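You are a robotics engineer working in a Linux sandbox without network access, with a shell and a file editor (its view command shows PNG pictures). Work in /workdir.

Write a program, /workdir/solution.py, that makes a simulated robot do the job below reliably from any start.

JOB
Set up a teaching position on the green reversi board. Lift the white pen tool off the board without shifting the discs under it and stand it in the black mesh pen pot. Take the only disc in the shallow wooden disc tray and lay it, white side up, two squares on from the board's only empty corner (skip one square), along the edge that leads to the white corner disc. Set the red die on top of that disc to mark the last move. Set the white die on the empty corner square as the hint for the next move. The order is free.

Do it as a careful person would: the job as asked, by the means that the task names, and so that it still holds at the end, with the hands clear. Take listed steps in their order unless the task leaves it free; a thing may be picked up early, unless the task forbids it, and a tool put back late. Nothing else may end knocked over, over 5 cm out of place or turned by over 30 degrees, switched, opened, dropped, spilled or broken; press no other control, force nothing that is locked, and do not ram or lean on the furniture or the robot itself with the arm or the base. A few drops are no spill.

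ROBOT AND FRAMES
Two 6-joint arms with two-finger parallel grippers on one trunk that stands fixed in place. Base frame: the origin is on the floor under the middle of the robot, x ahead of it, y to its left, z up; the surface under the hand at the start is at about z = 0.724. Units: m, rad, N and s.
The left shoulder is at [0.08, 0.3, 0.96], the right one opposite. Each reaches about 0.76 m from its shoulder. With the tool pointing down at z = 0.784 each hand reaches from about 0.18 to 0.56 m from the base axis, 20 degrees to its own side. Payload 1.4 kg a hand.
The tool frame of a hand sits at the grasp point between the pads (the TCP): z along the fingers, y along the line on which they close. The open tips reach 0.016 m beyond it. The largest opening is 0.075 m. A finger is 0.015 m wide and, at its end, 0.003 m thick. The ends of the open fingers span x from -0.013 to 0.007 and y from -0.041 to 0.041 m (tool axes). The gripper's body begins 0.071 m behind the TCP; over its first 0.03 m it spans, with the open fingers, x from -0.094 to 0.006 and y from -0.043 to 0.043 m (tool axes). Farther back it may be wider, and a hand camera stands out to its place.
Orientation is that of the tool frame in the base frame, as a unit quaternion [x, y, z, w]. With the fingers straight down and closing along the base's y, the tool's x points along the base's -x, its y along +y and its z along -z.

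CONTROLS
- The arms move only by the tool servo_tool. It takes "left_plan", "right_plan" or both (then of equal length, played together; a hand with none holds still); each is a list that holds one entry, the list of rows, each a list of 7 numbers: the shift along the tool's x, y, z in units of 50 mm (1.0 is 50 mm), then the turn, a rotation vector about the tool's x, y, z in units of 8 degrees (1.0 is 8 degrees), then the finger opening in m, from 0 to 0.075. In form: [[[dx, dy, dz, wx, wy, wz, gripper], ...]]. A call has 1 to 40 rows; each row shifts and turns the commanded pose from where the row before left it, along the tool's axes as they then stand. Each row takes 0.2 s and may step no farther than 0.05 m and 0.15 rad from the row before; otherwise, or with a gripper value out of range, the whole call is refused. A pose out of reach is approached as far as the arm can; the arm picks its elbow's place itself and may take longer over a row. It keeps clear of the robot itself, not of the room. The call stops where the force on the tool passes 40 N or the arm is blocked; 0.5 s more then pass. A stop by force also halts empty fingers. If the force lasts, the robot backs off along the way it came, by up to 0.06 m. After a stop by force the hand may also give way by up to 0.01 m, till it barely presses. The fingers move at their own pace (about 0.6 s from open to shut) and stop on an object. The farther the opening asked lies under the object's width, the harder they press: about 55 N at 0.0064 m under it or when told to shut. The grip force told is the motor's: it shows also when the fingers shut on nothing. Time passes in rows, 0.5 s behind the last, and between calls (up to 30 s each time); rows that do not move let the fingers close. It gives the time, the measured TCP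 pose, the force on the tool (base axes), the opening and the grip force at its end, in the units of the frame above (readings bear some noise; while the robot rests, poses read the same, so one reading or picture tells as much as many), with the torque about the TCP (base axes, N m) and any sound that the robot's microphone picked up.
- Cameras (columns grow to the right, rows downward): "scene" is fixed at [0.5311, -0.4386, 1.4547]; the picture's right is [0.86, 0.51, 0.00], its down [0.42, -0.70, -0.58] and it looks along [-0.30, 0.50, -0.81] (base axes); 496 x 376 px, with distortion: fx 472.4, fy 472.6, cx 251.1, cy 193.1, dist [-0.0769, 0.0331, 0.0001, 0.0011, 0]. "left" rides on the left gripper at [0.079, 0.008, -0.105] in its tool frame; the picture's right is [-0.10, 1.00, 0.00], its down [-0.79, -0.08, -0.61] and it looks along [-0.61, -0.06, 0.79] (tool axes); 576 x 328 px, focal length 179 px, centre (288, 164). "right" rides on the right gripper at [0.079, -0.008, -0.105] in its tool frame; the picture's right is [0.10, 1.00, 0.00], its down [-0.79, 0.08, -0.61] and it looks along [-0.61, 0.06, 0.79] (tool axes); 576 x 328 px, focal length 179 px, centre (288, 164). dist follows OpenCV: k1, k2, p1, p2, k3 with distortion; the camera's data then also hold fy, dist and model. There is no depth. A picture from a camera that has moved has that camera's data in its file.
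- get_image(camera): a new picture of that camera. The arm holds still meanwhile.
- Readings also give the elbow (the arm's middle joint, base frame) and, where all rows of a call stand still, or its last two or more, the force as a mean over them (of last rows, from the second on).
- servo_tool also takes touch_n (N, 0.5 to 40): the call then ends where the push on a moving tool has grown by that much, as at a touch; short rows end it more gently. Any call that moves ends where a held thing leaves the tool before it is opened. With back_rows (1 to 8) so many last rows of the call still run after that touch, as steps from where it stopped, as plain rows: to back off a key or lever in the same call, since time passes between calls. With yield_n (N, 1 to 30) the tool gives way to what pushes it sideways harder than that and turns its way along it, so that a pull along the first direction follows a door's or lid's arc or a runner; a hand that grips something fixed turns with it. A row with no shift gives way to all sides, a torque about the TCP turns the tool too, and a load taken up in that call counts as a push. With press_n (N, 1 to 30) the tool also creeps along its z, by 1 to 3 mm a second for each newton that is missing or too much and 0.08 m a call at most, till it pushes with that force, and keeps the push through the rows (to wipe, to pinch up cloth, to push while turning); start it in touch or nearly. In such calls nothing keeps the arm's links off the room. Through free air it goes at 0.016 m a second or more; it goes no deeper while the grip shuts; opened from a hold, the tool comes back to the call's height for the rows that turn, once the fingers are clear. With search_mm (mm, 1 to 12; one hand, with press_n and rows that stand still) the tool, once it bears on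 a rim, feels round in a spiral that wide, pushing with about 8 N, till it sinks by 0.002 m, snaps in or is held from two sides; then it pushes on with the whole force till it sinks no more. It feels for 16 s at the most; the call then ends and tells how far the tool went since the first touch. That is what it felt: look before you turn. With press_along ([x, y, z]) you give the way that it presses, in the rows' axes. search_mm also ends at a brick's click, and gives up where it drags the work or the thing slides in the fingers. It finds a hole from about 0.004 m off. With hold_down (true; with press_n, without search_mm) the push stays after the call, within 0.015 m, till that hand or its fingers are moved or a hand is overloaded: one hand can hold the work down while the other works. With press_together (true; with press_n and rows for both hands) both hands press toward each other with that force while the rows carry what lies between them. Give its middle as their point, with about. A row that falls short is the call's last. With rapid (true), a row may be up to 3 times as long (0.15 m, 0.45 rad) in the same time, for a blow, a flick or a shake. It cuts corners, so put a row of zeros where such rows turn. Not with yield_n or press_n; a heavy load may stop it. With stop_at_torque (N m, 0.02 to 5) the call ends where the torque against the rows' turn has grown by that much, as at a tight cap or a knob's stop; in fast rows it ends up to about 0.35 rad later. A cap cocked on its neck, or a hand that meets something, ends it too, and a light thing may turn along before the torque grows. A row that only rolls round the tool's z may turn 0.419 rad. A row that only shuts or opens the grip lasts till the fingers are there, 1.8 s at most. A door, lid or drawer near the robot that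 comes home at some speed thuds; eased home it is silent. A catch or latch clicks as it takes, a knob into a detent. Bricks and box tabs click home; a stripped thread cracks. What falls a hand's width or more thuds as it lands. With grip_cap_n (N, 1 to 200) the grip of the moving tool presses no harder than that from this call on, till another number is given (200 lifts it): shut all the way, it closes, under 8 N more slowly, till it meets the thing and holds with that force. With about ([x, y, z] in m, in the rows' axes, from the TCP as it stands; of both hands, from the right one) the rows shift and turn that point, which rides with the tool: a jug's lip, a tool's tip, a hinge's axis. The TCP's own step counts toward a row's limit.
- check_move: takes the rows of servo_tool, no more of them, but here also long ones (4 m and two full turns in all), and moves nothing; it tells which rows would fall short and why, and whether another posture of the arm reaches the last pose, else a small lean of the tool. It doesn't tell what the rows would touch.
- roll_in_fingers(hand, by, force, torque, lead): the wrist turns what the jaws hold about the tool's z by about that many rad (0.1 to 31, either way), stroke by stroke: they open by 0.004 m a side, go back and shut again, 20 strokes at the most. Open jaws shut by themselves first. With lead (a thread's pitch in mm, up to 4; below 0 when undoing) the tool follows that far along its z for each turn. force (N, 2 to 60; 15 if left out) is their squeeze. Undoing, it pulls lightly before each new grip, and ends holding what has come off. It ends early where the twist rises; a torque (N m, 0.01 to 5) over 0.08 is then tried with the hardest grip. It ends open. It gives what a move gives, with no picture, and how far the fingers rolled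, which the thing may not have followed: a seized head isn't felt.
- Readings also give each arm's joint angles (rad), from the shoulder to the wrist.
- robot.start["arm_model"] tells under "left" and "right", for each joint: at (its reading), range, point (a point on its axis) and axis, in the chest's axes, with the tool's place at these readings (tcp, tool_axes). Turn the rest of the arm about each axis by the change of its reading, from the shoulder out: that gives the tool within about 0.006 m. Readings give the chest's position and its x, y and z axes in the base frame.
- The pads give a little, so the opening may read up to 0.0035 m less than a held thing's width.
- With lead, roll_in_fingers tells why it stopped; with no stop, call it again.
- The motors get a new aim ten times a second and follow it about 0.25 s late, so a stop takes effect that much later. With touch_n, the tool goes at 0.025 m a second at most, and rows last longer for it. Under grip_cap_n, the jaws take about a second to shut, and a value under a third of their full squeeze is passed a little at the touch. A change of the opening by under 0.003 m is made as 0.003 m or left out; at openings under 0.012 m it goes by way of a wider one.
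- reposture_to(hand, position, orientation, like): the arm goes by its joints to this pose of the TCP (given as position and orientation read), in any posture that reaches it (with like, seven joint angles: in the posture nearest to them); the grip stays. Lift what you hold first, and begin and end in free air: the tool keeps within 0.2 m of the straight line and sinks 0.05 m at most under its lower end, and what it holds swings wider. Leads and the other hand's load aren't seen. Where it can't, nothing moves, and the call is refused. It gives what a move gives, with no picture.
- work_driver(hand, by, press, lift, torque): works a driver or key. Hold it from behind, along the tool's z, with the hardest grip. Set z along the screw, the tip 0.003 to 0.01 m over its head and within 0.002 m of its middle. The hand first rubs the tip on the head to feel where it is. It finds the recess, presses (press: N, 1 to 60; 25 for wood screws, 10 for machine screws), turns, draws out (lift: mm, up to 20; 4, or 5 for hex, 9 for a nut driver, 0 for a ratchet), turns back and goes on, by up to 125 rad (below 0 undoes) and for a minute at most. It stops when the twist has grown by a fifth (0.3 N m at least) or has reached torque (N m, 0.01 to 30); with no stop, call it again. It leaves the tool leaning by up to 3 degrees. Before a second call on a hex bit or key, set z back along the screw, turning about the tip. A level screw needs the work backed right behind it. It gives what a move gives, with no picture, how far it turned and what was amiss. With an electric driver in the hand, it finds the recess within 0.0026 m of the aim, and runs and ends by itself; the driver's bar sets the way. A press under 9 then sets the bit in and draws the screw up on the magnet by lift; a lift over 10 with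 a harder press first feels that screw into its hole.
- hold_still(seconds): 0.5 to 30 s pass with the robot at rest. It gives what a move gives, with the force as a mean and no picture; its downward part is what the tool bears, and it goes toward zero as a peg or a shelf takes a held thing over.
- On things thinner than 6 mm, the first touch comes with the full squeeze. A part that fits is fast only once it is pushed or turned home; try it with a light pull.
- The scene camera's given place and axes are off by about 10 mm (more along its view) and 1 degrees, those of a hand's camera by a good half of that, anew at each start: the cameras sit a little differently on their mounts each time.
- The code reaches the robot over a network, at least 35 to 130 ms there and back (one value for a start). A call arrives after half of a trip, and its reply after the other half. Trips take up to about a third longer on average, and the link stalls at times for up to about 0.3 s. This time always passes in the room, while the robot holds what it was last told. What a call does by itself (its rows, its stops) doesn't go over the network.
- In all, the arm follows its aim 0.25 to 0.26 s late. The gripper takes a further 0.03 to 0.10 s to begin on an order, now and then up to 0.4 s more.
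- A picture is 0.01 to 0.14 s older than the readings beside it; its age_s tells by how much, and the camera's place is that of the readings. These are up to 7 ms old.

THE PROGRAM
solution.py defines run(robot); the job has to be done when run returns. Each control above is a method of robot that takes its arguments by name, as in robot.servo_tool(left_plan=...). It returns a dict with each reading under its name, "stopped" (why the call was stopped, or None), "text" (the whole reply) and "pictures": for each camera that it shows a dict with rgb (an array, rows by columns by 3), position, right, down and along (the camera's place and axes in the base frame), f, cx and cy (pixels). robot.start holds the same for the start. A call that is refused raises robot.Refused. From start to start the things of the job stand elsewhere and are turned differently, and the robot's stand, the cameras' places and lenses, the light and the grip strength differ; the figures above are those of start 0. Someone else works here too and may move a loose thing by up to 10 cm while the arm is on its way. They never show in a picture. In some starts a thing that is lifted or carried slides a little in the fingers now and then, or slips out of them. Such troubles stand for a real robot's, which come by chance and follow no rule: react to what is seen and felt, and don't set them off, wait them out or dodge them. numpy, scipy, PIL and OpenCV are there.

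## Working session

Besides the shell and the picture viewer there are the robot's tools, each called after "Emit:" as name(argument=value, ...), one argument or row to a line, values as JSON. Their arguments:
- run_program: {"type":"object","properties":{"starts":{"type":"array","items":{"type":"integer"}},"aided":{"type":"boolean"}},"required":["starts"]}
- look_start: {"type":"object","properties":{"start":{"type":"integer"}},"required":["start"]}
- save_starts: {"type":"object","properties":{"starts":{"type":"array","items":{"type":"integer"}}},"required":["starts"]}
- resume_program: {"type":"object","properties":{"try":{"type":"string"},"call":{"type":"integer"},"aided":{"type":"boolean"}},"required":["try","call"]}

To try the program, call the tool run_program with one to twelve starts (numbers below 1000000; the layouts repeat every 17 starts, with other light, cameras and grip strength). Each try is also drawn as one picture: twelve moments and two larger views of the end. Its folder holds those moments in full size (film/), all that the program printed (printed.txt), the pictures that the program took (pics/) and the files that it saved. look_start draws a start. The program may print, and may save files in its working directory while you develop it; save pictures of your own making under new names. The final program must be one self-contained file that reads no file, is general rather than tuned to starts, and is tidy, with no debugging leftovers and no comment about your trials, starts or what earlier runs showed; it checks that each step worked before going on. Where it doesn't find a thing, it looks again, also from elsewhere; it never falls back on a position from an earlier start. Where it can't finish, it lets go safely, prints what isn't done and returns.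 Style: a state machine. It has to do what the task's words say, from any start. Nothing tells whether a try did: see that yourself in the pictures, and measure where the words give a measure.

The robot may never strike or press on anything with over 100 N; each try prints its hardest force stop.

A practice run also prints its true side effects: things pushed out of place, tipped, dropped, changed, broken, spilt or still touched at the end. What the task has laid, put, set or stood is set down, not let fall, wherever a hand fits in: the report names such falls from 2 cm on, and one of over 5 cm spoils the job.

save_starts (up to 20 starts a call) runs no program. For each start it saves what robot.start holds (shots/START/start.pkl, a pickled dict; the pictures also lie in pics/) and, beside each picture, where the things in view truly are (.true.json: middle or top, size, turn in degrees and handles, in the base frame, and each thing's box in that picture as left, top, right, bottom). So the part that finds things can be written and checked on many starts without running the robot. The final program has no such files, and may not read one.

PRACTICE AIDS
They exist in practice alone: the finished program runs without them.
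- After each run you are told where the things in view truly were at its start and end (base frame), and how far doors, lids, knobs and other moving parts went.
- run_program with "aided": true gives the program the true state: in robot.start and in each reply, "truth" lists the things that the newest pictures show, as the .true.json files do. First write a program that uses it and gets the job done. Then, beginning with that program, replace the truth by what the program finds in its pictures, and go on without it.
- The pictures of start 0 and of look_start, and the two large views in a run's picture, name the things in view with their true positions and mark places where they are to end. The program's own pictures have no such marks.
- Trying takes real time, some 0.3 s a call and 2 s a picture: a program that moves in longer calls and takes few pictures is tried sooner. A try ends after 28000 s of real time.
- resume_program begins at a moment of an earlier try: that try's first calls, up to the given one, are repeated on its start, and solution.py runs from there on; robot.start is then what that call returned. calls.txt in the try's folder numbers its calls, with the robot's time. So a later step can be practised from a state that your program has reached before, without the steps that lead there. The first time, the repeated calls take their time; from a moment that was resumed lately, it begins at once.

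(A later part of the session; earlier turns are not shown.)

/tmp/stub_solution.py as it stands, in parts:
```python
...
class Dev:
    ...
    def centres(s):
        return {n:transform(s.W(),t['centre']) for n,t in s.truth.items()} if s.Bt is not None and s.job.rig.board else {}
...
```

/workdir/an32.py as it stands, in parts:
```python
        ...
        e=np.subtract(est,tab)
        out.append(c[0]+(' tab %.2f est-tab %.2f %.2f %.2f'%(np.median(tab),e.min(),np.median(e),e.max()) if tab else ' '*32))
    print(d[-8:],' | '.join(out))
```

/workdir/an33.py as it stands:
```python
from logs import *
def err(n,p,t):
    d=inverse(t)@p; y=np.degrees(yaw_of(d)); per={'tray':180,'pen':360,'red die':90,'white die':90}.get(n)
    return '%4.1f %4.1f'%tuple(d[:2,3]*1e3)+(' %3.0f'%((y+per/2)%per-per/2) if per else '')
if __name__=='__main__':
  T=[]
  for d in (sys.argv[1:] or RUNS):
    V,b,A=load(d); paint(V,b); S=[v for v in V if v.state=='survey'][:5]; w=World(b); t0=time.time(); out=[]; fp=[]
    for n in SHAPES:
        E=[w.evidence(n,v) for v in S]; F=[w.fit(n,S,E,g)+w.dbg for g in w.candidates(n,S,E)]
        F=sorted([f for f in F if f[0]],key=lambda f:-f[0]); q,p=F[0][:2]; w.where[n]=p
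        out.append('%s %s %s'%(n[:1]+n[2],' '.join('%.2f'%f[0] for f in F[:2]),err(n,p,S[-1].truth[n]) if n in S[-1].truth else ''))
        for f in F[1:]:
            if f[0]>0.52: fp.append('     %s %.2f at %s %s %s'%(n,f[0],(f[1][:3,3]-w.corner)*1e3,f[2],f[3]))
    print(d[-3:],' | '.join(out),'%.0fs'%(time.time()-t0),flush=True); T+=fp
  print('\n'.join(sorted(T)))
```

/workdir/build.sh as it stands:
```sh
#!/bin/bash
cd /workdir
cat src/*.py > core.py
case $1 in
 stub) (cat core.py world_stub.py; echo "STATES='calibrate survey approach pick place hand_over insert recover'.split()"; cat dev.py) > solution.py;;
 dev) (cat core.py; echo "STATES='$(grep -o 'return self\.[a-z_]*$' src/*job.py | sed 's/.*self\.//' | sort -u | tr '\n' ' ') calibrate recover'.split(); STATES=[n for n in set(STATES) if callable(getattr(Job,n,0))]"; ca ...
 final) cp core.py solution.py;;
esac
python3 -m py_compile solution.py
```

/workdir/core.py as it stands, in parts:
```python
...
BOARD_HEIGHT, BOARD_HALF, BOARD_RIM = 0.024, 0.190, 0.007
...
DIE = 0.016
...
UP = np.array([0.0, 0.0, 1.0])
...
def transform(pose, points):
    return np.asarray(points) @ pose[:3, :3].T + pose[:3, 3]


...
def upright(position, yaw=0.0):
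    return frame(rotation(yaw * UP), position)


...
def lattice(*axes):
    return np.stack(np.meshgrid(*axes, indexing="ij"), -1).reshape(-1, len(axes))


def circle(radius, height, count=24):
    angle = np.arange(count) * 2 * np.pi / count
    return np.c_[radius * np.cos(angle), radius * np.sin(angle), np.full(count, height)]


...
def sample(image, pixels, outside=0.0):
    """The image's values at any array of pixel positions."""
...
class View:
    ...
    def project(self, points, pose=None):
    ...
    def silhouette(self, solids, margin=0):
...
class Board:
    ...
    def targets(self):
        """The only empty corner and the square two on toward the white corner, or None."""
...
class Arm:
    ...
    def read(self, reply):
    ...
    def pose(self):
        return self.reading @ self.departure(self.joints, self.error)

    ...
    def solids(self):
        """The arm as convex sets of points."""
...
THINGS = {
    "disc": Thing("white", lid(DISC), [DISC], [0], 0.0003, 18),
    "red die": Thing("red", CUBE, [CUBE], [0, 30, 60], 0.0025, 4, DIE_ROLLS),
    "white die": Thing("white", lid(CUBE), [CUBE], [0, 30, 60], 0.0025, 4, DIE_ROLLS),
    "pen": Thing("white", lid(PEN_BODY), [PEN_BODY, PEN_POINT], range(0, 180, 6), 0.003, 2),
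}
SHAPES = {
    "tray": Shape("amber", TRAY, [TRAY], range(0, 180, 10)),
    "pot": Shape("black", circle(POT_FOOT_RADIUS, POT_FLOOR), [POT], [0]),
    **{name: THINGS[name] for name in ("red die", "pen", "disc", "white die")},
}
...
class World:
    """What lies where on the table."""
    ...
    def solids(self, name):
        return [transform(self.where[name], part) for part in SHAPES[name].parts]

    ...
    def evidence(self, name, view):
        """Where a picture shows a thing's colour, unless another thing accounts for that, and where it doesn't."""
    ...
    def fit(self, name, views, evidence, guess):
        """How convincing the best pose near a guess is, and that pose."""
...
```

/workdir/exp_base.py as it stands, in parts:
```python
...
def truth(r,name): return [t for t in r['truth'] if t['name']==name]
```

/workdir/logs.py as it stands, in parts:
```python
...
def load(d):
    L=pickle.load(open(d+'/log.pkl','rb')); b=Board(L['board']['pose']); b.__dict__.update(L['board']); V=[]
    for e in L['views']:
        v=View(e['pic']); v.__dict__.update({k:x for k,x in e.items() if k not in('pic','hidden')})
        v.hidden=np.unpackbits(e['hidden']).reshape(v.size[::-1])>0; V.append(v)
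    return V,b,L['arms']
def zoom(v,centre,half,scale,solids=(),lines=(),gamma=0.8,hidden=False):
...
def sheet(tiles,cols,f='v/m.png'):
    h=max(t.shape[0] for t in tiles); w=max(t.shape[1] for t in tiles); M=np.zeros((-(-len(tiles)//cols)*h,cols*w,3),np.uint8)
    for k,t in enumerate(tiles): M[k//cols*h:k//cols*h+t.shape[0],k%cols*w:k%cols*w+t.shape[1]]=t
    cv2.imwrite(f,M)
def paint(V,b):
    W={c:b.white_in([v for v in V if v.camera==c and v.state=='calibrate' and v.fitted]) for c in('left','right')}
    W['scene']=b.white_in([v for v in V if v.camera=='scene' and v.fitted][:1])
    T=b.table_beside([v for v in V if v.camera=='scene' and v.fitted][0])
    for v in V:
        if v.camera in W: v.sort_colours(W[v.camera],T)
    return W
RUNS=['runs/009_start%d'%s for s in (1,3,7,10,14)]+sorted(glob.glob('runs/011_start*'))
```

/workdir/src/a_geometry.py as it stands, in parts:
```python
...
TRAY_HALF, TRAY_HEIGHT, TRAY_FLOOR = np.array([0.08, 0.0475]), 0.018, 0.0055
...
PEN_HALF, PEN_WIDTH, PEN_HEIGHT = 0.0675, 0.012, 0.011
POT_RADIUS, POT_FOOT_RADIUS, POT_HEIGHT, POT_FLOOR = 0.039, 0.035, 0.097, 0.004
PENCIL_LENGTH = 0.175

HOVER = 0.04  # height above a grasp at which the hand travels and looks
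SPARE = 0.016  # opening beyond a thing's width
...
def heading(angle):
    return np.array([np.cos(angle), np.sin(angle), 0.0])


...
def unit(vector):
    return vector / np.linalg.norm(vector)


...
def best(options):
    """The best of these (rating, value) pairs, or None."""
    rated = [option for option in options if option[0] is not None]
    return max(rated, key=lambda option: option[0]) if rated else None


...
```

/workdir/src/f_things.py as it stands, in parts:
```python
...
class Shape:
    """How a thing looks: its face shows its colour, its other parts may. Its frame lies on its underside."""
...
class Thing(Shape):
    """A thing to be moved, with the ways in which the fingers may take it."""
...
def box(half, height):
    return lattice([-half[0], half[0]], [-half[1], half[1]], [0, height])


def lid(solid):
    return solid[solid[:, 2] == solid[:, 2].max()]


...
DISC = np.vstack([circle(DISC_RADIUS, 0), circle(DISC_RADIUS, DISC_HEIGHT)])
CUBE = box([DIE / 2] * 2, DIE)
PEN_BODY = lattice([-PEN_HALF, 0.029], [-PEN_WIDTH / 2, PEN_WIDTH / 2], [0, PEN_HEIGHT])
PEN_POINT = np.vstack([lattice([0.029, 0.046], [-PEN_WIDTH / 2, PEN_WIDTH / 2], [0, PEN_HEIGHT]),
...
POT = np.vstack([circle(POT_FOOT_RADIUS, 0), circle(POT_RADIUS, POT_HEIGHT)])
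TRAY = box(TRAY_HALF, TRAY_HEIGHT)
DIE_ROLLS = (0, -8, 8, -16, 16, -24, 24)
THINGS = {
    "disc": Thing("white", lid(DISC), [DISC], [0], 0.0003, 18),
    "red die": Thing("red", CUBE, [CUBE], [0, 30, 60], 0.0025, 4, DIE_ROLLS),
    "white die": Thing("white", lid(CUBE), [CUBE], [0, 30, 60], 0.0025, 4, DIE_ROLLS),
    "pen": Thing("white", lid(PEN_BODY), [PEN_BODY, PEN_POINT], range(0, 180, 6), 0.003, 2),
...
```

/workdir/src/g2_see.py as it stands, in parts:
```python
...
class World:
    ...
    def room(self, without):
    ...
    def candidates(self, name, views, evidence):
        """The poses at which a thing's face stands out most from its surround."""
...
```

```bash
cd /workdir && cat > an35.py <<'E'
from an33 import *
T={n:[] for n in THINGS}
for d in (sys.argv[1:] or RUNS):
    V,b,A=load(d); paint(V,b); w=World(b); out={n:[] for n in THINGS}
    for v in V:
        if v.state in('approach','pick') and v.name in v.truth and v.camera!='scene':
            n=v.name; w.where={k:p for k,p in v.truth.items() if k in SHAPES}
            t=v.truth[n]@upright([0,-0.002*(n=='pen'),0]); g=t@upright([0.003,-0.003,0],0.3 if 'die' in n else 0.02)
            q,p=w.fit(n,[v],[w.evidence(n,v)],g)
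            out[n].append('%.2f(%.1f) %s'%(q or 0,w.dbg[0][0],err(n,p,t)))
    for n in THINGS: T[n].append(d[-3:]+' '+' | '.join(out[n][-3:]))
for n in T: print(n); print('\n'.join(T[n]))
V,b,A=load('runs/011_start102'); paint(V,b); S=[v for v in V if v.state=='survey'][:5]; w=World(b)
w.where={k:p for k,p in S[-1].truth.items() if k in SHAPES}
print(w.fit('disc',S,[w.evidence('disc',v) for v in S],w.where['disc'])[0],w.dbg)
E
python3 an35.py
```

```text
disc
rt1 0.99(0.9)  0.8  0.9 | 0.97(0.9) -0.0  0.7 | 0.96(0.9)  1.0  0.5
rt3 0.99(0.9)  0.9 -0.3 | 0.97(0.8)  1.1 -0.2 | 0.84(0.8)  1.0  0.4
rt7 0.99(0.9)  0.6  0.4 | 0.99(0.9)  0.3  0.5 | 0.97(0.8)  0.4  0.6
t10 0.99(0.9)  0.7  0.3 | 0.98(0.9) -0.4  0.7 | 0.97(0.9) -0.3  0.3
t14 0.99(0.9)  1.0 -0.0 | 0.99(0.9)  0.5  0.3 | 0.95(0.9)  1.0  0.1
100 0.98(0.9)  0.6  1.0 | 0.99(0.9) -0.3  0.4 | 0.98(0.8)  0.3 -0.9
101 0.99(0.8) -0.7  0.6 | 0.98(0.8) -0.6  0.9 | 0.98(0.8) -0.7  0.5
102 0.98(0.9)  0.0  0.5 | 0.97(0.9) -0.2  0.4 | 0.96(0.9) -0.0  0.4
103 0.98(0.9)  0.4  0.6 | 0.99(0.9)  1.1  0.4 | 0.97(0.8)  0.5  0.2
104 0.99(0.8)  0.3 -0.5 | 0.98(0.8)  0.3  0.0 | 0.94(0.8) -0.1  1.4
105 0.99(0.8) -0.3  2.4 | 0.99(0.8) -0.2  1.8 | 0.98(0.8)  0.1  1.8
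106 0.99(0.9)  0.0  0.6 | 0.98(0.8) -0.2  0.8 | 0.98(0.9) -0.2  0.5
107 0.98(0.9)  0.4  0.1 | 0.98(0.8)  0.7  0.3 | 0.97(0.8) -0.4 -0.2
108 0.99(0.8)  0.6 -0.1 | 0.99(0.8)  0.6 -0.1 | 0.97(0.8)  0.2  0.3
109 0.99(0.8)  0.1 -0.1 | 0.98(0.9)  0.1 -0.0 | 0.96(0.9)  0.5 -0.8
110 0.99(0.9)  1.2  1.7
115 0.99(0.8)  0.1  1.1 | 0.98(0.8)  0.6  1.2 | 0.94(0.8) -0.7 -0.1
red die
rt1 0.81(0.8)  1.8 -0.5  -4 | 0.78(0.8)  1.9 -0.0  -5 | 0.74(0.8)  2.0  0.5   0
rt3 0.75(0.7) -1.8  3.0  -1 | 0.80(0.7) -2.3  2.3  -4 | 0.76(0.7) -2.0  2.5  -9
rt7 0.73(0.8)  3.6  0.8   4 | 0.75(0.8)  4.8  0.3   1 | 0.69(0.8)  4.9  0.0   0
t10 0.85(0.8)  0.2  1.6  -5 | 0.81(0.7) -0.3  2.3  -5 | 0.82(0.7) -0.6  1.6  -0
t14 0.73(0.8)  4.0  0.1  -2 | 0.70(0.8)  5.2  0.5   2 | 0.64(0.7)  5.8  0.9   2
100 0.85(0.8) -0.3 -1.7  -3 | 0.82(0.8)  0.4 -2.3   2 | 0.81(0.8) -0.1 -2.4   1
101 0.84(0.8)  3.1 -0.2  -0 | 0.82(0.8)  2.4 -0.9  -4 | 0.78(0.8)  2.5 -1.1  -2
102 0.82(0.8)  2.2 -0.5  -3 | 0.81(0.8)  2.3 -0.4  -5 | 0.76(0.8)  2.7 -0.3   1
103 0.82(0.8)  2.4 -0.4  -5 | 0.76(0.8)  4.3 -0.2  -2 | 0.74(0.8)  2.9 -0.1  -2
104 0.63(0.7)  0.3 -5.4  -0 | 0.62(0.7)  1.0 -6.6  -0 | 0.52(0.8) -0.1 -4.2  -5
105 0.79(0.7)  2.1  2.7  -2 | 0.84(0.7)  1.8  3.4  -3 | 0.79(0.7)  2.0  3.2  -3
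106 0.77(0.8)  0.4  1.9  -5 | 0.81(0.7) -0.0  2.1   1 | 0.79(0.7)  0.3  3.0   0
107 0.80(0.8)  3.3  0.3  -1 | 0.86(0.8)  3.5  0.5   1 | 0.82(0.8)  3.2 -0.6  -2
108 0.76(0.8)  0.9  1.4  -4 | 0.79(0.7)  0.5  1.6  -2 | 0.71(0.8)  0.8  3.1  -7
109 0.91(0.8) -1.9  0.4  -2 | 0.88(0.8) -2.7  0.6  -0 | 0.84(0.8) -3.3  0.7  -5
110 
115 0.81(0.8) -0.5 -2.5  -4 | 0.77(0.8) -0.6 -3.6  -4 | 0.74(0.8) -0.6 -2.7  -8
white die
rt1 0.89(0.7) -0.1  0.6  -2 | 0.84(0.7) -0.4  0.9   0 | 0.00(0.0) -6.8 28.1  13
rt3 0.86(0.8)  1.0 -0.3   5 | 0.49(0.8)  1.4 -1.0  -4 | 0.00(0.0) 22.7 -25.5 -19
rt7 0.92(0.9)  0.8 -0.7  -9 | 0.97(0.8)  1.1 -1.0   5 | 0.77(0.8)  1.1  2.7 -11
t10 0.94(0.7) -1.3 -0.4  -5 | 0.82(0.7) -1.8 -0.7  -2 | 0.72(0.6) -2.3 -0.7  10
t14 0.94(0.8)  1.4  2.0   4 | 0.82(0.8)  1.7  2.1   5 | 0.28(0.6)  3.9  0.3 -34
100 0.96(0.8) -0.5 -0.8  -1 | 0.91(0.7)  0.2 -1.7 -12 | 0.82(0.7) -0.6 -2.9   1
101 0.87(0.8) -0.6 -0.5   5 | 0.72(0.8) -0.6 -0.1   8 | 0.55(0.6) -2.4 -0.1 -17
102 0.93(0.7)  0.1 -0.4   7 | 0.88(0.8) -0.9 -0.9  -6 | 0.68(0.7)  0.5  2.2  -6
103 0.91(0.7)  0.5  1.1   7 | 0.85(0.7)  0.0  0.6  -9 | 0.79(0.7) -0.9  0.7  -9
104 0.85(0.8)  0.1  0.1   2 | 0.76(0.8)  0.0  0.7  -3 | 0.30(0.7)  1.7 -3.1  20
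105 0.93(0.8) -0.2 -0.5   4 | 0.82(0.9) -0.1 -0.8  -5 | 0.72(0.8) -0.4 -1.1  -1
106 0.91(0.8) -0.1 -1.1  -1 | 0.85(0.8) -0.2 -1.2   4 | 0.69(0.8) -0.0 -1.6  -3
107 0.90(0.8) -0.2 -0.5   3 | 0.78(0.7)  0.7 -2.0   0 | 0.34(0.8) -0.6 -0.0  31
108 0.89(0.8)  1.2 -0.0  -9 | 0.69(0.9)  3.0 -0.6  -9 | 0.47(0.7)  4.3 -3.4 -26
109 0.89(0.7)  0.3 -0.2  -5 | 0.79(0.8)  0.5  0.6   8 | 0.47(0.8)  0.2 -0.3   9
110 
115 0.90(0.7)  1.6 -0.4   2 | 0.84(0.7)  1.4 -0.1  -1 | 0.55(0.8)  0.0  0.1 -11
pen
rt1 0.95(0.8) -1.0 -1.4  -0 | 0.97(0.8) -1.3 -1.4  -0 | 0.71(0.8)  0.1 -1.2  -1
rt3 0.94(0.8) -1.2 -1.4  -1 | 0.96(0.8) -1.9 -1.4  -0 | 0.64(0.8) -1.1 -0.7  -1
rt7 0.96(0.8) -0.7 -1.4  -0 | 0.98(0.8) -0.8 -1.3  -0 | 0.74(0.8) -0.2 -1.3  -0
t10 0.95(0.9)  0.4 -1.4  -0 | 0.96(0.8) -1.1 -1.6  -0 | 0.88(0.8) -0.6 -1.5  -0
t14 0.96(0.8) -1.8 -0.4  -0 | 0.96(0.8) -2.5 -0.3   0 | 0.55(0.8) -1.7 -0.1  -0
100 0.97(0.8) -0.9 -1.5  -1 | 0.98(0.8) -0.4 -1.5  -1 | 0.82(0.8) -1.2 -1.5  -1
101 0.96(0.9) -0.3 -1.6  -0 | 0.93(0.8) -0.6 -1.1  -1 | 0.52(0.8) -1.1 -1.1  -0
102 0.94(0.8)  0.2 -1.2  -1 | 0.95(0.8) -1.1 -1.5  -0 | 0.75(0.8) -0.6 -1.1  -1
103 0.94(0.9)  0.4 -1.3  -0 | 0.95(0.8) -0.7 -1.4  -0 | 0.91(0.9)  0.5 -1.3  -1
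104 0.96(0.8) -0.4 -1.5  -0 | 0.95(0.8) -0.4 -1.4  -0 | 0.79(0.8) -0.9 -1.3  -1
105 0.93(0.8) -0.1 -1.3  -0 | 0.94(0.8) -0.5 -1.4  -0 | 0.88(0.8) -1.1 -1.1  -0
106 0.96(0.8) -0.6 -1.3  -0 | 0.97(0.8) -0.7 -1.4  -0 | 0.89(0.8) -1.0 -1.3  -0
107 0.95(0.8) -0.3 -1.3  -1 | 0.95(0.8) -0.9 -1.3  -0 | 0.58(0.8) -0.0 -1.1  -1
108 0.96(0.8) -0.3 -1.4  -0 | 0.97(0.8) -0.7 -1.3  -0 | 0.91(0.8) -0.7 -1.4  -0
109 0.95(0.8)  0.1 -1.5  -1 | 0.96(0.8) -1.4 -1.5  -1 | 0.77(0.8) -0.5 -1.4  -1
110 
115 0.96(0.8) -0.6 -2.1  -1 | 0.98(0.8) -1.0 -2.0  -1 | 0.89(0.8) -1.1 -2.2  -1
0.59227985 (array([0.9, 0. , 0.1, 0. ], dtype=float32), array([1. , 0. , 1. , 0.9], dtype=float32))
```

```bash
cd /workdir && cat > an36.py <<'E'
from an33 import *
n=sys.argv[1]; T=[]
for d in sys.argv[2:]:
    V,b,A=load(glob.glob('runs/0[01][19]_start'+d)[0]); paint(V,b); w=World(b)
    P=[v for v in V if v.name==n and v.state in('approach','pick')][-3:]+[v for v in V if v.name==n and v.state=='place'][-2:]
    for v in P:
        t=v.truth[n]; c=t[:3,3]+0.008*UP
        T.append(zoom(v,c,22,4,[(transform(t,THINGS[n].points),(0,255,0))]))
        keep=v.rgb; v.rgb=np.dstack([255*v.colours[THINGS[n].colour]]*3); T.append(zoom(v,c,22,4,[(transform(t,THINGS[n].points),(0,255,0))],gamma=1,hidden=True)); v.rgb=keep
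sheet(T,10)
E
python3 an36.py 'red die' 7 14 104 100; cp v/m.png v/a.png; python3 an36.py 'white die' 1 3 107 108;  python3 -c "
import cv2,numpy as np
cv2.imwrite('v/m.png',np.vstack([cv2.imread('v/a.png'),cv2.imread('v/m.png')]))"
```

```text
(no output)
```

View /workdir/v/m.png

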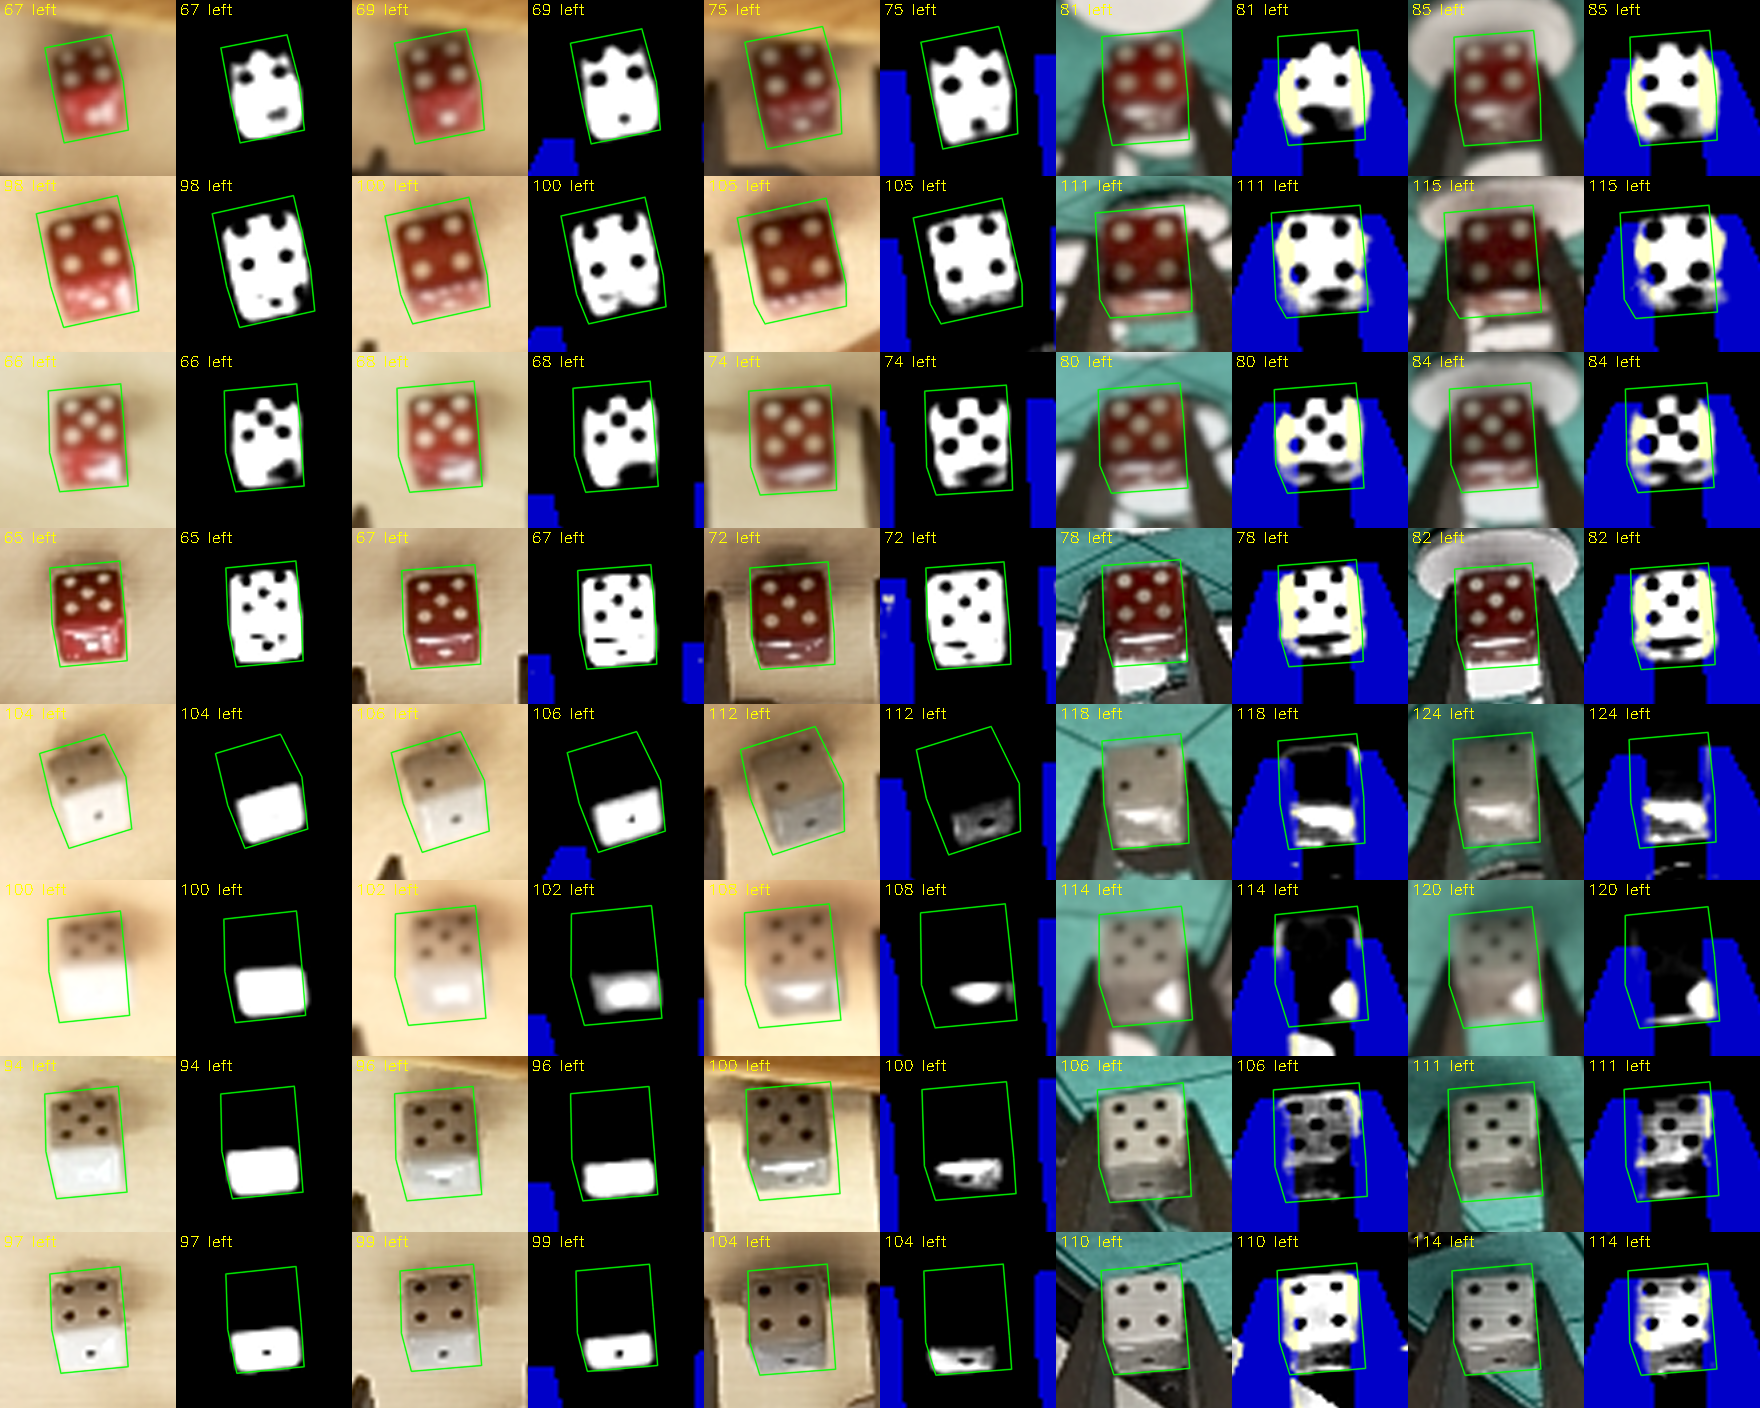

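```bash
cd /workdir && python3 - <<'E'
s=open('src/f_things.py').read()
s=s.replace('''CUBE = box([DIE / 2] * 2, DIE)
''','''CUBE = np.vstack([lattice(*np.outer(DIE / 2 - 0.0017 * (1 - axis), [-1, 1])) for axis in np.eye(3)]) + DIE / 2 * UP
''')
s=s.replace('''Thing("white", lid(CUBE), [CUBE]''','''Thing("white", lid(box([0.007, 0.007], DIE - 0.0003)), [CUBE]''')
open('src/f_things.py','w').write(s)
E
./build.sh final; python3 an35.py | sed -n '/^red die/,/^pen/p' | cut -d'|' -f1,2 | paste - - | cut -c1-130
cat > an37.py <<'E'
from an33 import *
for d in RUNS:
    V,b,A=load(d); S=[v for v in V if v.state=='survey'][:5]; out=[]
    for n in SHAPES:
        if n not in S[-1].truth: continue
        p=transform(S[-1].truth[n],SHAPES[n].face)
        out.append(n[:5]+' '+''.join('%d'%min(9,10*np.mean(sample(np.float32(~v.hidden),v.project(p)))) for v in S))
    print(d[-3:],b.targets()[0][:2]*1e3,' '.join(out))
E
python3 an37.py
```

```text
red die	rt1 0.89(0.8)  1.4 -0.0   1 | 0.89(0.8)  1.0  0.0  -4 
rt3 0.81(0.7) -1.7  2.2  -2 | 0.84(0.8) -2.5  0.9  -4 	rt7 0.82(0.8)  2.8  0.4   0 | 0.83(0.8)  2.9  0.2  -1 
t10 0.94(0.8) -0.4  0.9   1 | 0.91(0.8) -0.4  1.9  -5 	t14 0.81(0.8)  2.3  0.3  -0 | 0.76(0.8)  3.0  0.2  -1 
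100 0.88(0.8)  0.1 -1.7   1 | 0.88(0.8)  0.3 -1.4   2 	101 0.90(0.8)  1.7 -0.4  -1 | 0.88(0.8)  1.8 -0.7  -2 
102 0.89(0.8)  1.5 -0.5  -5 | 0.91(0.8)  2.2 -0.0  -1 	103 0.88(0.8)  2.0 -0.1  -1 | 0.83(0.8)  2.5 -0.1  -2 
104 0.68(0.8)  0.3 -3.8  -1 | 0.69(0.8)  1.1 -4.0  -0 	105 0.85(0.8)  2.1  1.3  -2 | 0.92(0.7)  1.8  2.2  -3 
106 0.85(0.8)  0.3  1.6  -4 | 0.88(0.8)  0.0  1.0   0 	107 0.85(0.8)  3.7  0.1  -1 | 0.90(0.8)  3.4  0.2   1 
108 0.87(0.8)  0.9  0.7  -4 | 0.85(0.8)  0.6  0.6  -1 	109 0.94(0.8) -2.4  0.4  -3 | 0.90(0.8) -2.5  0.4  -1 
110 	115 0.87(0.8) -0.5 -2.1  -2 | 0.83(0.8) -0.5 -2.4  -4 
white die	rt1 0.95(0.7) -0.5  1.1  -3 | 0.92(0.7) -0.2  1.5  -3 
rt3 0.93(0.8)  1.0 -0.7  -2 | 0.64(0.8)  1.4  0.1  -8 	rt7 0.96(0.8)  0.7 -2.2 -10 | 0.96(0.7)  0.9 -2.6   7 
t10 0.94(0.7) -2.2 -1.0  -7 | 0.94(0.6) -2.5 -0.2  -4 	t14 0.96(0.7)  2.2  1.9   9 | 0.93(0.7)  2.3  2.0   2 
100 0.99(0.8) -0.6 -2.3   1 | 0.94(0.7) -0.3 -3.1  -6 	101 0.96(0.7) -0.8 -0.2  -1 | 0.92(0.7) -0.9 -0.6  -4 
102 0.96(0.7)  0.0  0.3   4 | 0.95(0.7) -0.5 -0.1   1 	103 0.97(0.6)  0.5  1.6   2 | 0.96(0.7) -0.1  1.0   3 
104 0.96(0.8)  0.3 -0.4  -3 | 0.94(0.8)  0.4  0.2  -6 	105 0.96(0.7) -0.2 -1.0   6 | 0.94(0.7) -0.2 -1.4   2 
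106 0.96(0.7)  0.2 -1.6   1 | 0.93(0.7) -0.4 -1.7   7 	107 0.97(0.7)  0.1 -1.0  -3 | 0.93(0.7)  0.7 -2.4  -2 
108 0.97(0.7)  1.7 -0.4   2 | 0.92(0.8)  2.2 -0.2  -4 	109 0.97(0.7)  0.1  0.5   0 | 0.90(0.7)  0.5  0.6   2 
110 	115 0.96(0.7)  0.4 -0.5   3 | 0.90(0.8)  1.1 -0.0  -6 
pen	
rt1 [390.9 -51.1] tray 95977 pot 99993 red d 99999 pen 90999 disc 98999 white 99999
rt3 [427.  -49.2] tray 97997 pot 99994 red d 99999 pen 90999 disc 99999 white 99999
rt7 [356.9 -92.3] tray 92777 pot 99994 red d 90999 pen 90595 disc 90999 white 90999
t10 [370.8 -41.3] tray 95775 pot 99991 red d 99999 pen 90799 disc 94999 white 99999
t14 [356.9 -35.7] tray 95575 pot 99990 red d 99999 pen 90597 disc 90994 white 99999
100 [384.1 -12.2] tray 95875 pot 99990 red d 99999 pen 90999 disc 99997 white 99999
101 [385.1 -95.7] tray 92797 pot 99995 red d 99999 pen 90599 disc 92999 white 95995
102 [326.8  11.8] tray 92522 pot 99930 red d 99999 pen 90595 disc 90220 white 99990
103 [367.6 -42. ] tray 95775 pot 99990 red d 99999 pen 90799 disc 91997 white 99999
104 [339.  -46.1] tray 92575 pot 99990 red d 99999 pen 90595 disc 90995 white 99999
105 [435.3 -28.6] tray 97997 pot 99993 red d 99999 pen 90999 disc 99999 white 99999
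106 [405.8  -1.5] tray 95875 pot 99990 red d 99999 pen 90999 disc 99994 white 99999
107 [445.3 -33.4] tray 98997 pot 99995 red d 92999 pen 90999 disc 99999 white 99999
108 [317.4 -34.6] tray 92575 pot 99960 red d 99999 pen 90595 disc 90572 white 99999
109 [365.7 -96.4] tray 92777 pot 99995 red d 90999 pen 90595 disc 90999 white 90999
110 [352.9 -58.7] tray 92675 pot 99990 red d 99999 pen 90595 disc 90998 white 99999
115 [423.4 -92.1] tray 97997 pot 99997 red d 99999 pen 90999 disc 99999 white 99999
```

```bash
cd /workdir && cat > an38.py <<'E'
from an33 import *
def carve(self, views):
    board=self.board
    cells = self.PLANE[::3, ::3].reshape(-1, 3) + board.table * UP
    levels = np.arange(0.012, 0.16, 0.012)
    voxels = cells[:, None] + levels[:, None] * UP
    slab = transform(board.pose, box([BOARD_HALF+0.004] * 2, BOARD_HEIGHT + BOARD_RIM) - BOARD_HEIGHT * UP)
    known = [slab] + [solid for name in self.where for solid in self.solids(name)]
    odd=bare=0
    for view in views:
        open_ = ~(view.hidden | view.silhouette(known, 2))
        wood = cv2.erode(view.colours["wood"], np.ones((3,3)))
        s = sample(np.dstack([(1 - wood) * open_, wood * open_]), view.project(voxels))
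        odd=odd+s[...,0]; bare=bare+s[...,1]
    solid = odd > K * bare + 1.2
    standing = solid & (np.cumsum(solid, 1) >= 0.7 * np.arange(1, len(levels) + 1))
    tops = (standing * (levels+0.006)).max(1)
    return cells,tops
T=[]; K=float(sys.argv[1])
for d in RUNS[:16]:
    V,b,A=load(d); paint(V,b); S=[v for v in V if v.state=='survey'][:5]; w=World(b)
    w.where={k:p for k,p in S[-1].truth.items() if k in SHAPES}; t0=time.time()
    cells,tops=carve(w,S); H=tops.reshape(100,-1)
    im=cv2.applyColorMap(np.uint8(H/0.16*255),cv2.COLORMAP_JET); im[H==0]=0; im=cv2.resize(im,None,fx=2.4,fy=2.4,interpolation=cv2.INTER_NEAREST)
    px=lambda P:np.int32(((P[:,[1,0]]-[-0.55,0.15])/0.006+0.5)*2.4)
    for s in [transform(b.pose,box([BOARD_HALF]*2,0))]+[s for n in w.where for s in w.solids(n)]+([transform(S[-1].truth['gel'],circle(0.018,0))] if 'gel' in S[-1].truth else []): cv2.polylines(im,[cv2.convexHull(px(s))],True,(255,255,255))
    cv2.putText(im,d[-3:],(3,14),0,0.5,(0,255,255)); T.append(im)
print(time.time()-t0); sheet(T,4)
E
python3 an38.py 2
```

```text
0.05136728286743164
```

View /workdir/v/m.png

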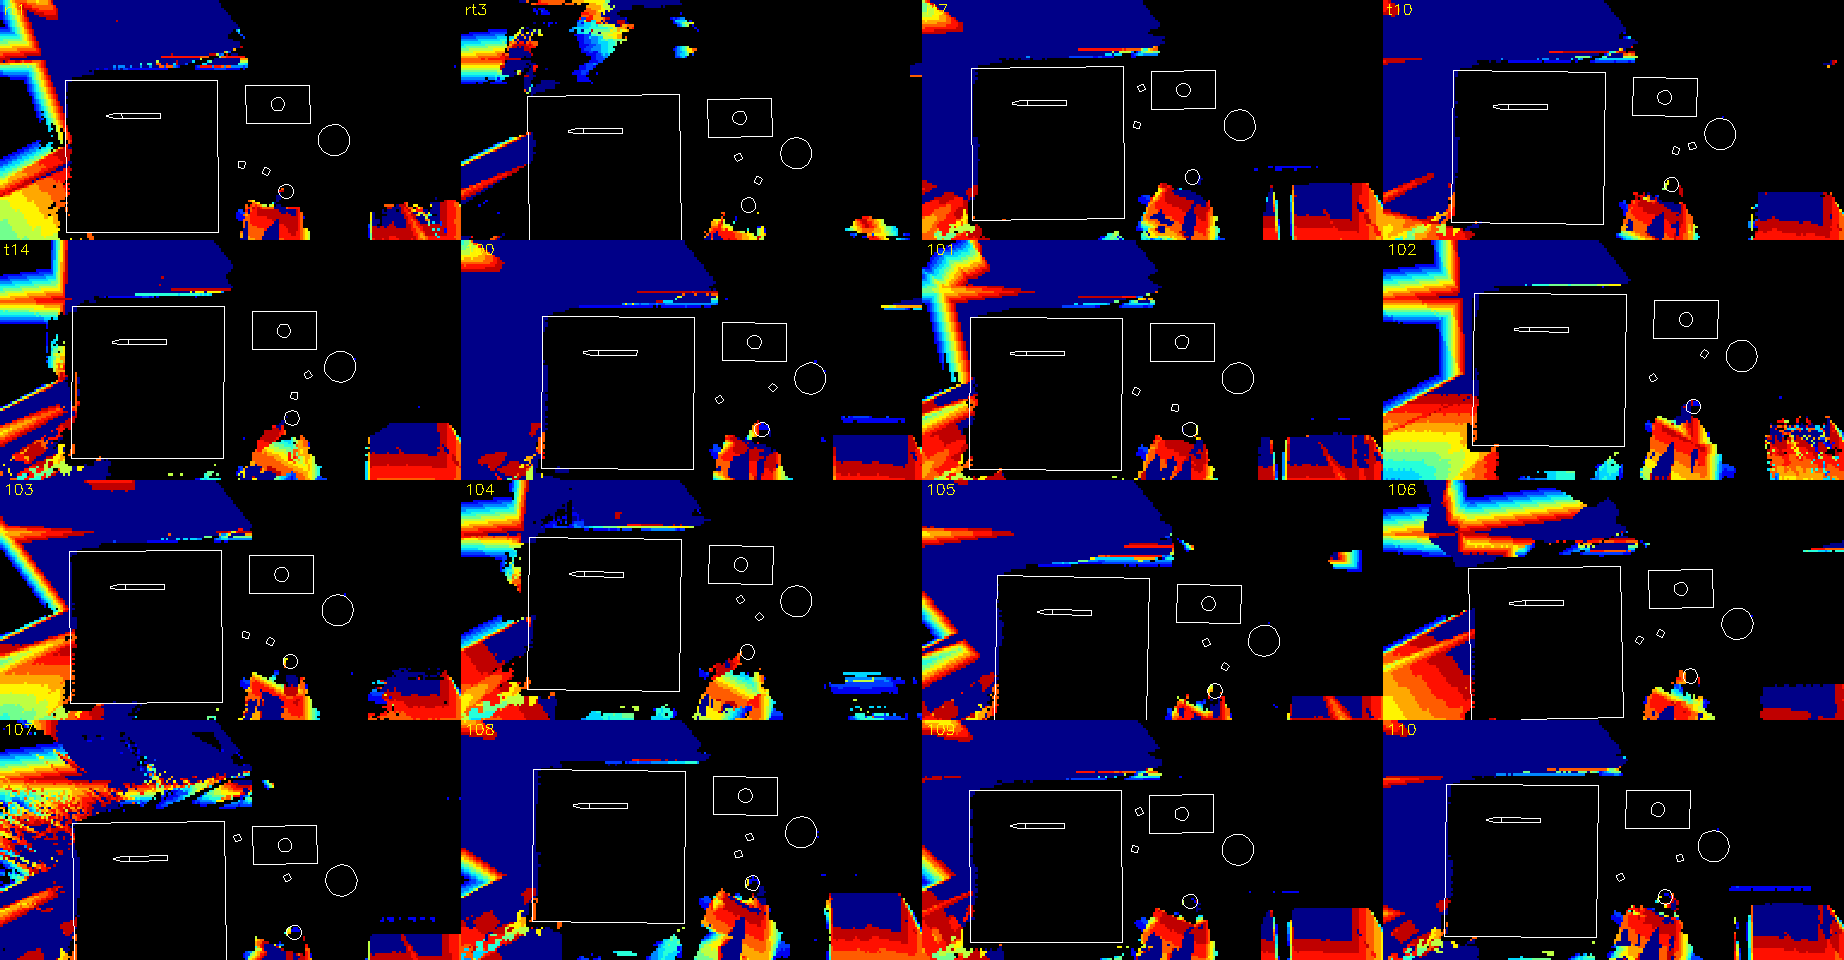

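```bash
cd /workdir && python3 - <<'E'
s=open('src/f_things.py').read()
s=s.replace('''TRAY = box(TRAY_HALF, TRAY_HEIGHT)
''','''TRAY = box(TRAY_HALF, TRAY_HEIGHT)
BOTTLE = np.vstack([circle(BOTTLE_RADIUS, 0), circle(BOTTLE_RADIUS, BOTTLE_HEIGHT - 0.009), circle(0.01, BOTTLE_HEIGHT)])
''')
s=s.replace('''    **{name''','''    "bottle": Shape("white", circle(0.014, BOTTLE_HEIGHT - 0.005), [BOTTLE], [0]),
    **{name''')
s+='''def rod(pot, foot, top, length):
    """Points along a rod that leans in the pot from one bearing on its floor toward another on its rim."""
    foot = POT_FLOOR * UP + (POT_FOOT_RADIUS - 0.004) * heading(foot)
    rim = POT_HEIGHT * UP + (POT_RADIUS - 0.006) * heading(top)
    return pot[:3, 3] + foot + np.linspace(0, length, 24)[:, None] * unit(rim - foot)


'''
open('src/f_things.py','w').write(s)
s=open('src/a_geometry.py').read()
s=s.replace("PENCIL_LENGTH = 0.175\n","PENCIL_LENGTH = 0.175\nBOTTLE_RADIUS, BOTTLE_HEIGHT = 0.018, 0.096\n")
open('src/a_geometry.py','w').write(s)
s=open('src/g2_see.py').read()
s=s.rstrip('\n')+'''

    def find_rod(self, views, colour, length):
        """How convincing the best rod of this colour in the pot is, and points along it."""
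        bearings = np.radians(np.arange(0, 360, 6))
        rods = np.array([rod(self.where["pot"], top + np.pi + skew, top, length)
                         for top in bearings for skew in bearings[::2]])
        shows = seen = 0
        for view in views:
            pixels = view.project(rods)
            aside = view.project(rods + 0.014 * np.cross(rods[:, -1:] - rods[:, :1], rods - view.pose[:3, 3])
                                 / length / np.linalg.norm(rods - view.pose[:3, 3], axis=2, keepdims=True)) - pixels
            middle, left, right = (sample(view.colours[colour], pixels + k * aside) for k in (0, -1, 1))
            visible = sample(np.float32(~view.hidden), pixels)
            shows = shows + ((middle - (left + right) / 2) * visible).sum(1)
            seen = seen + visible.sum(1)
        return best(zip(shows / (seen + 8), rods))

    def carve(self, views):
        """Columns on the table through which no picture shows its wood: things that aren't known."""
        board, levels = self.board, np.arange(0, 0.15, 0.012)
        cells = self.PLANE[::3, ::3] + board.table * UP
        slab = transform(board.pose, box([BOARD_HALF] * 2, BOARD_HEIGHT + BOARD_RIM) - BOARD_HEIGHT * UP)
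        known, bare, covered = [slab] + [solid for name in self.where for solid in self.solids(name)], 0, 0
        for view in views:
            pixels = view.project(cells[:, :, None] + levels[:, None] * UP)
            telling = ~(view.hidden | view.silhouette(known, 3))
            bare = bare + sample(view.colours["wood"] * telling, pixels)
            covered = covered + sample((1 - view.colours["wood"]) * telling, pixels)
        behind_table = np.cumsum((bare[..., 0] > 1.5) & (covered[..., 0] < 0.3), 0) > 8
        tops = np.cumprod(covered > 2 * bare + 1.2, 2).sum(2) * 0.012 * behind_table
        return [cell + box([0.003] * 2, top) for cell, top in zip(cells[tops > 0.02], tops[tops > 0.02])]


'''
open('src/g2_see.py','w').write(s)
E
./build.sh final
cat > an38.py <<'E'
from an33 import *
T=[]
for d in RUNS:
    V,b,A=load(d); paint(V,b); S=[v for v in V if v.state=='survey']; last=S[-3:]; S=S[:5]; w=World(b); out=[]
    for n in SHAPES:
        E=[w.evidence(n,v) for v in S]; F=[w.fit(n,S,E,g) for g in w.candidates(n,S,E)]
        F=sorted([f for f in F if f[0]],key=lambda f:-f[0]); q,p=F[0][:2]; w.where[n]=p
        if n=='bottle': out.append('bottle %s %s'%(' '.join('%.2f'%f[0] for f in F[:2]),err(n,p,S[-1].truth['gel']) if 'gel' in S[-1].truth else ''))
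    t0=time.time(); C=w.carve(S); w.clutter=C; t1=time.time(); R=w.room(None); t2=time.time()
    for nm,U in (('first',S),('last',last)):
        q,r=w.find_rod(U,'green',PENCIL_LENGTH); out.append('%s pencil %.2f %s'%(nm,q,(r.mean(0)-U[-1].centres['pencil'])*1e3))
        q,r=w.find_rod(U,'white',2*PEN_HALF); out.append('pen %.2f %s'%(q,(r.mean(0)-U[-1].centres['pen'])*1e3 if nm=='last' else ''))
    print(d[-3:],' | '.join(out),'%.2f %.2f %.2f'%(t1-t0,t2-t1,time.time()-t2))
    H=R.height.T; im=cv2.applyColorMap(np.uint8(np.clip(H/0.16,0,1)*255),cv2.COLORMAP_JET); im[H==0]=0
    cv2.putText(im,d[-3:],(3,14),0,0.5,(0,255,255)); T.append(im)
sheet(T[:16],4)
E
python3 an38.py
```

```text
rt1 bottle 0.94 0.44  4.8 -0.3 | first pencil 0.58 [ 1.8  1.6 -0.9] | pen 0.01  | last pencil 0.48 [ 2.5  2.6 -0.8] | pen 0.29 [-26.4  11.9  10.5] 0.05 0.00 0.16
rt3 bottle 0.86 0.15  5.6 -0.1 | first pencil 0.39 [ 1.7  1.4 -0.9] | pen 0.02  | last pencil 0.40 [ 2.9  5.9 -0.8] | pen 0.09 [22.3 14.6  1.3] 0.05 0.00 0.16
rt7 bottle 0.95 0.28  4.8  0.8 | first pencil 0.55 [ 3.   1.5 -0.9] | pen 0.04  | last pencil 0.37 [ 4.   0.3 -0.4] | pen 0.21 [-6.5 -3.9 -0.5] 0.07 0.01 0.16
t10 bottle 0.96 0.13  3.5  0.1 | first pencil 0.60 [ 1.9  1.9 -0.9] | pen 0.03  | last pencil 0.43 [ 2.8  1.2 -0.8] | pen 0.31 [-17.3  -3.6   3.1] 0.06 0.01 0.16
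t14 bottle 0.96 0.54  2.8  0.5 | first pencil 0.58 [ 0.1  1.3 -0.9] | pen 0.02  | last pencil 0.46 [ 2.7  0.5 -0.4] | pen 0.17 [-9.8  8.1 -2.9] 0.06 0.01 0.16
100 bottle 0.98 0.29  1.9  0.4 | first pencil 0.59 [-1.9  1.1 -0.9] | pen 0.02  | last pencil 0.42 [-1.7  0.   0.1] | pen 0.31 [-7.9  0.1 -1.4] 0.05 0.00 0.15
101 bottle 0.95 0.57  1.8  0.8 | first pencil 0.66 [ 0.3  0.3 -0.9] | pen 0.05  | last pencil 0.39 [ 0.8  2.1 -0.4] | pen 0.23 [-5.2  7.5 -4.4] 0.06 0.00 0.16
102 bottle 0.97 0.61  2.1 -0.4 | first pencil 0.67 [ 2.3  0.4 -0.9] | pen 0.01  | last pencil 0.38 [3.1 3.5 0.2] | pen 0.51 [-5.2  3.5 -3.4] 0.06 0.01 0.16
103 bottle 0.97 0.37  3.5 -0.2 | first pencil 0.51 [-0.5  1.4 -0.9] | pen 0.02  | last pencil 0.42 [ 0.4  1.2 -0.4] | pen 0.38 [-6.1  1.3 -1.3] 0.05 0.00 0.16
104 bottle 0.97 0.56  2.3 -0.4 | first pencil 0.65 [-0.5  1.8 -0.9] | pen 0.01  | last pencil 0.61 [-0.5  0.4 -0.8] | pen 0.26 [-15.8   4.4   1.1] 0.06 0.00 0.16
105 bottle 0.95 0.26  2.5 -0.2 | first pencil 0.47 [-1.1 -0.5 -0.9] | pen 0.04  | last pencil 0.36 [-0.1  0.1 -0.8] | pen 0.28 [-32.9  -2.8   6. ] 0.05 0.00 0.16
106 bottle 0.97 0.38  2.7  0.2 | first pencil 0.59 [-1.3  0.1 -0.9] | pen 0.02  | last pencil 0.52 [-0.5  1.3 -1.4] | pen 0.13 [-9.8 16.6  1. ] 0.06 0.00 0.16
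107 bottle 0.96 0.41  2.5 -0.4 | first pencil 0.50 [-0.1  0.6 -0.9] | pen 0.02  | last pencil 0.35 [ 1.5  0.4 -0.4] | pen 0.19 [-27.    9.5   9.8] 0.05 0.00 0.16
108 bottle 0.94 0.51  3.9  0.5 | first pencil 0.53 [ 3.7  1.9 -0.9] | pen 0.03  | last pencil 0.30 [ 4.9 -0.7 -0.8] | pen 0.36 [-7.7 -1.4  0.1] 0.06 0.01 0.15
109 bottle 0.97 0.14  4.5  0.5 | first pencil 0.59 [ 1.8  0.5 -0.9] | pen 0.03  | last pencil 0.38 [ 2.8  1.1 -0.8] | pen 0.24 [-7.7 -1.3 -4. ] 0.06 0.01 0.16
110 bottle 0.96 0.47  3.7  2.2 | first pencil 0.57 [ 1.1  2.4 -0.9] | pen 0.03  | last pencil 0.50 [ 1.1 -1.  -0.8] | pen 0.03 [ 50.9 495.2  25.1] 0.06 0.01 0.16
115 bottle 0.94 0.40  4.0  0.4 | first pencil 0.62 [ 2.9  1.  -0.9] | pen 0.03  | last pencil 0.38 [ 2.9  1.6 -0.8] | pen 0.22 [-28.2  -6.4   3.8] 0.07 0.00 0.19
```

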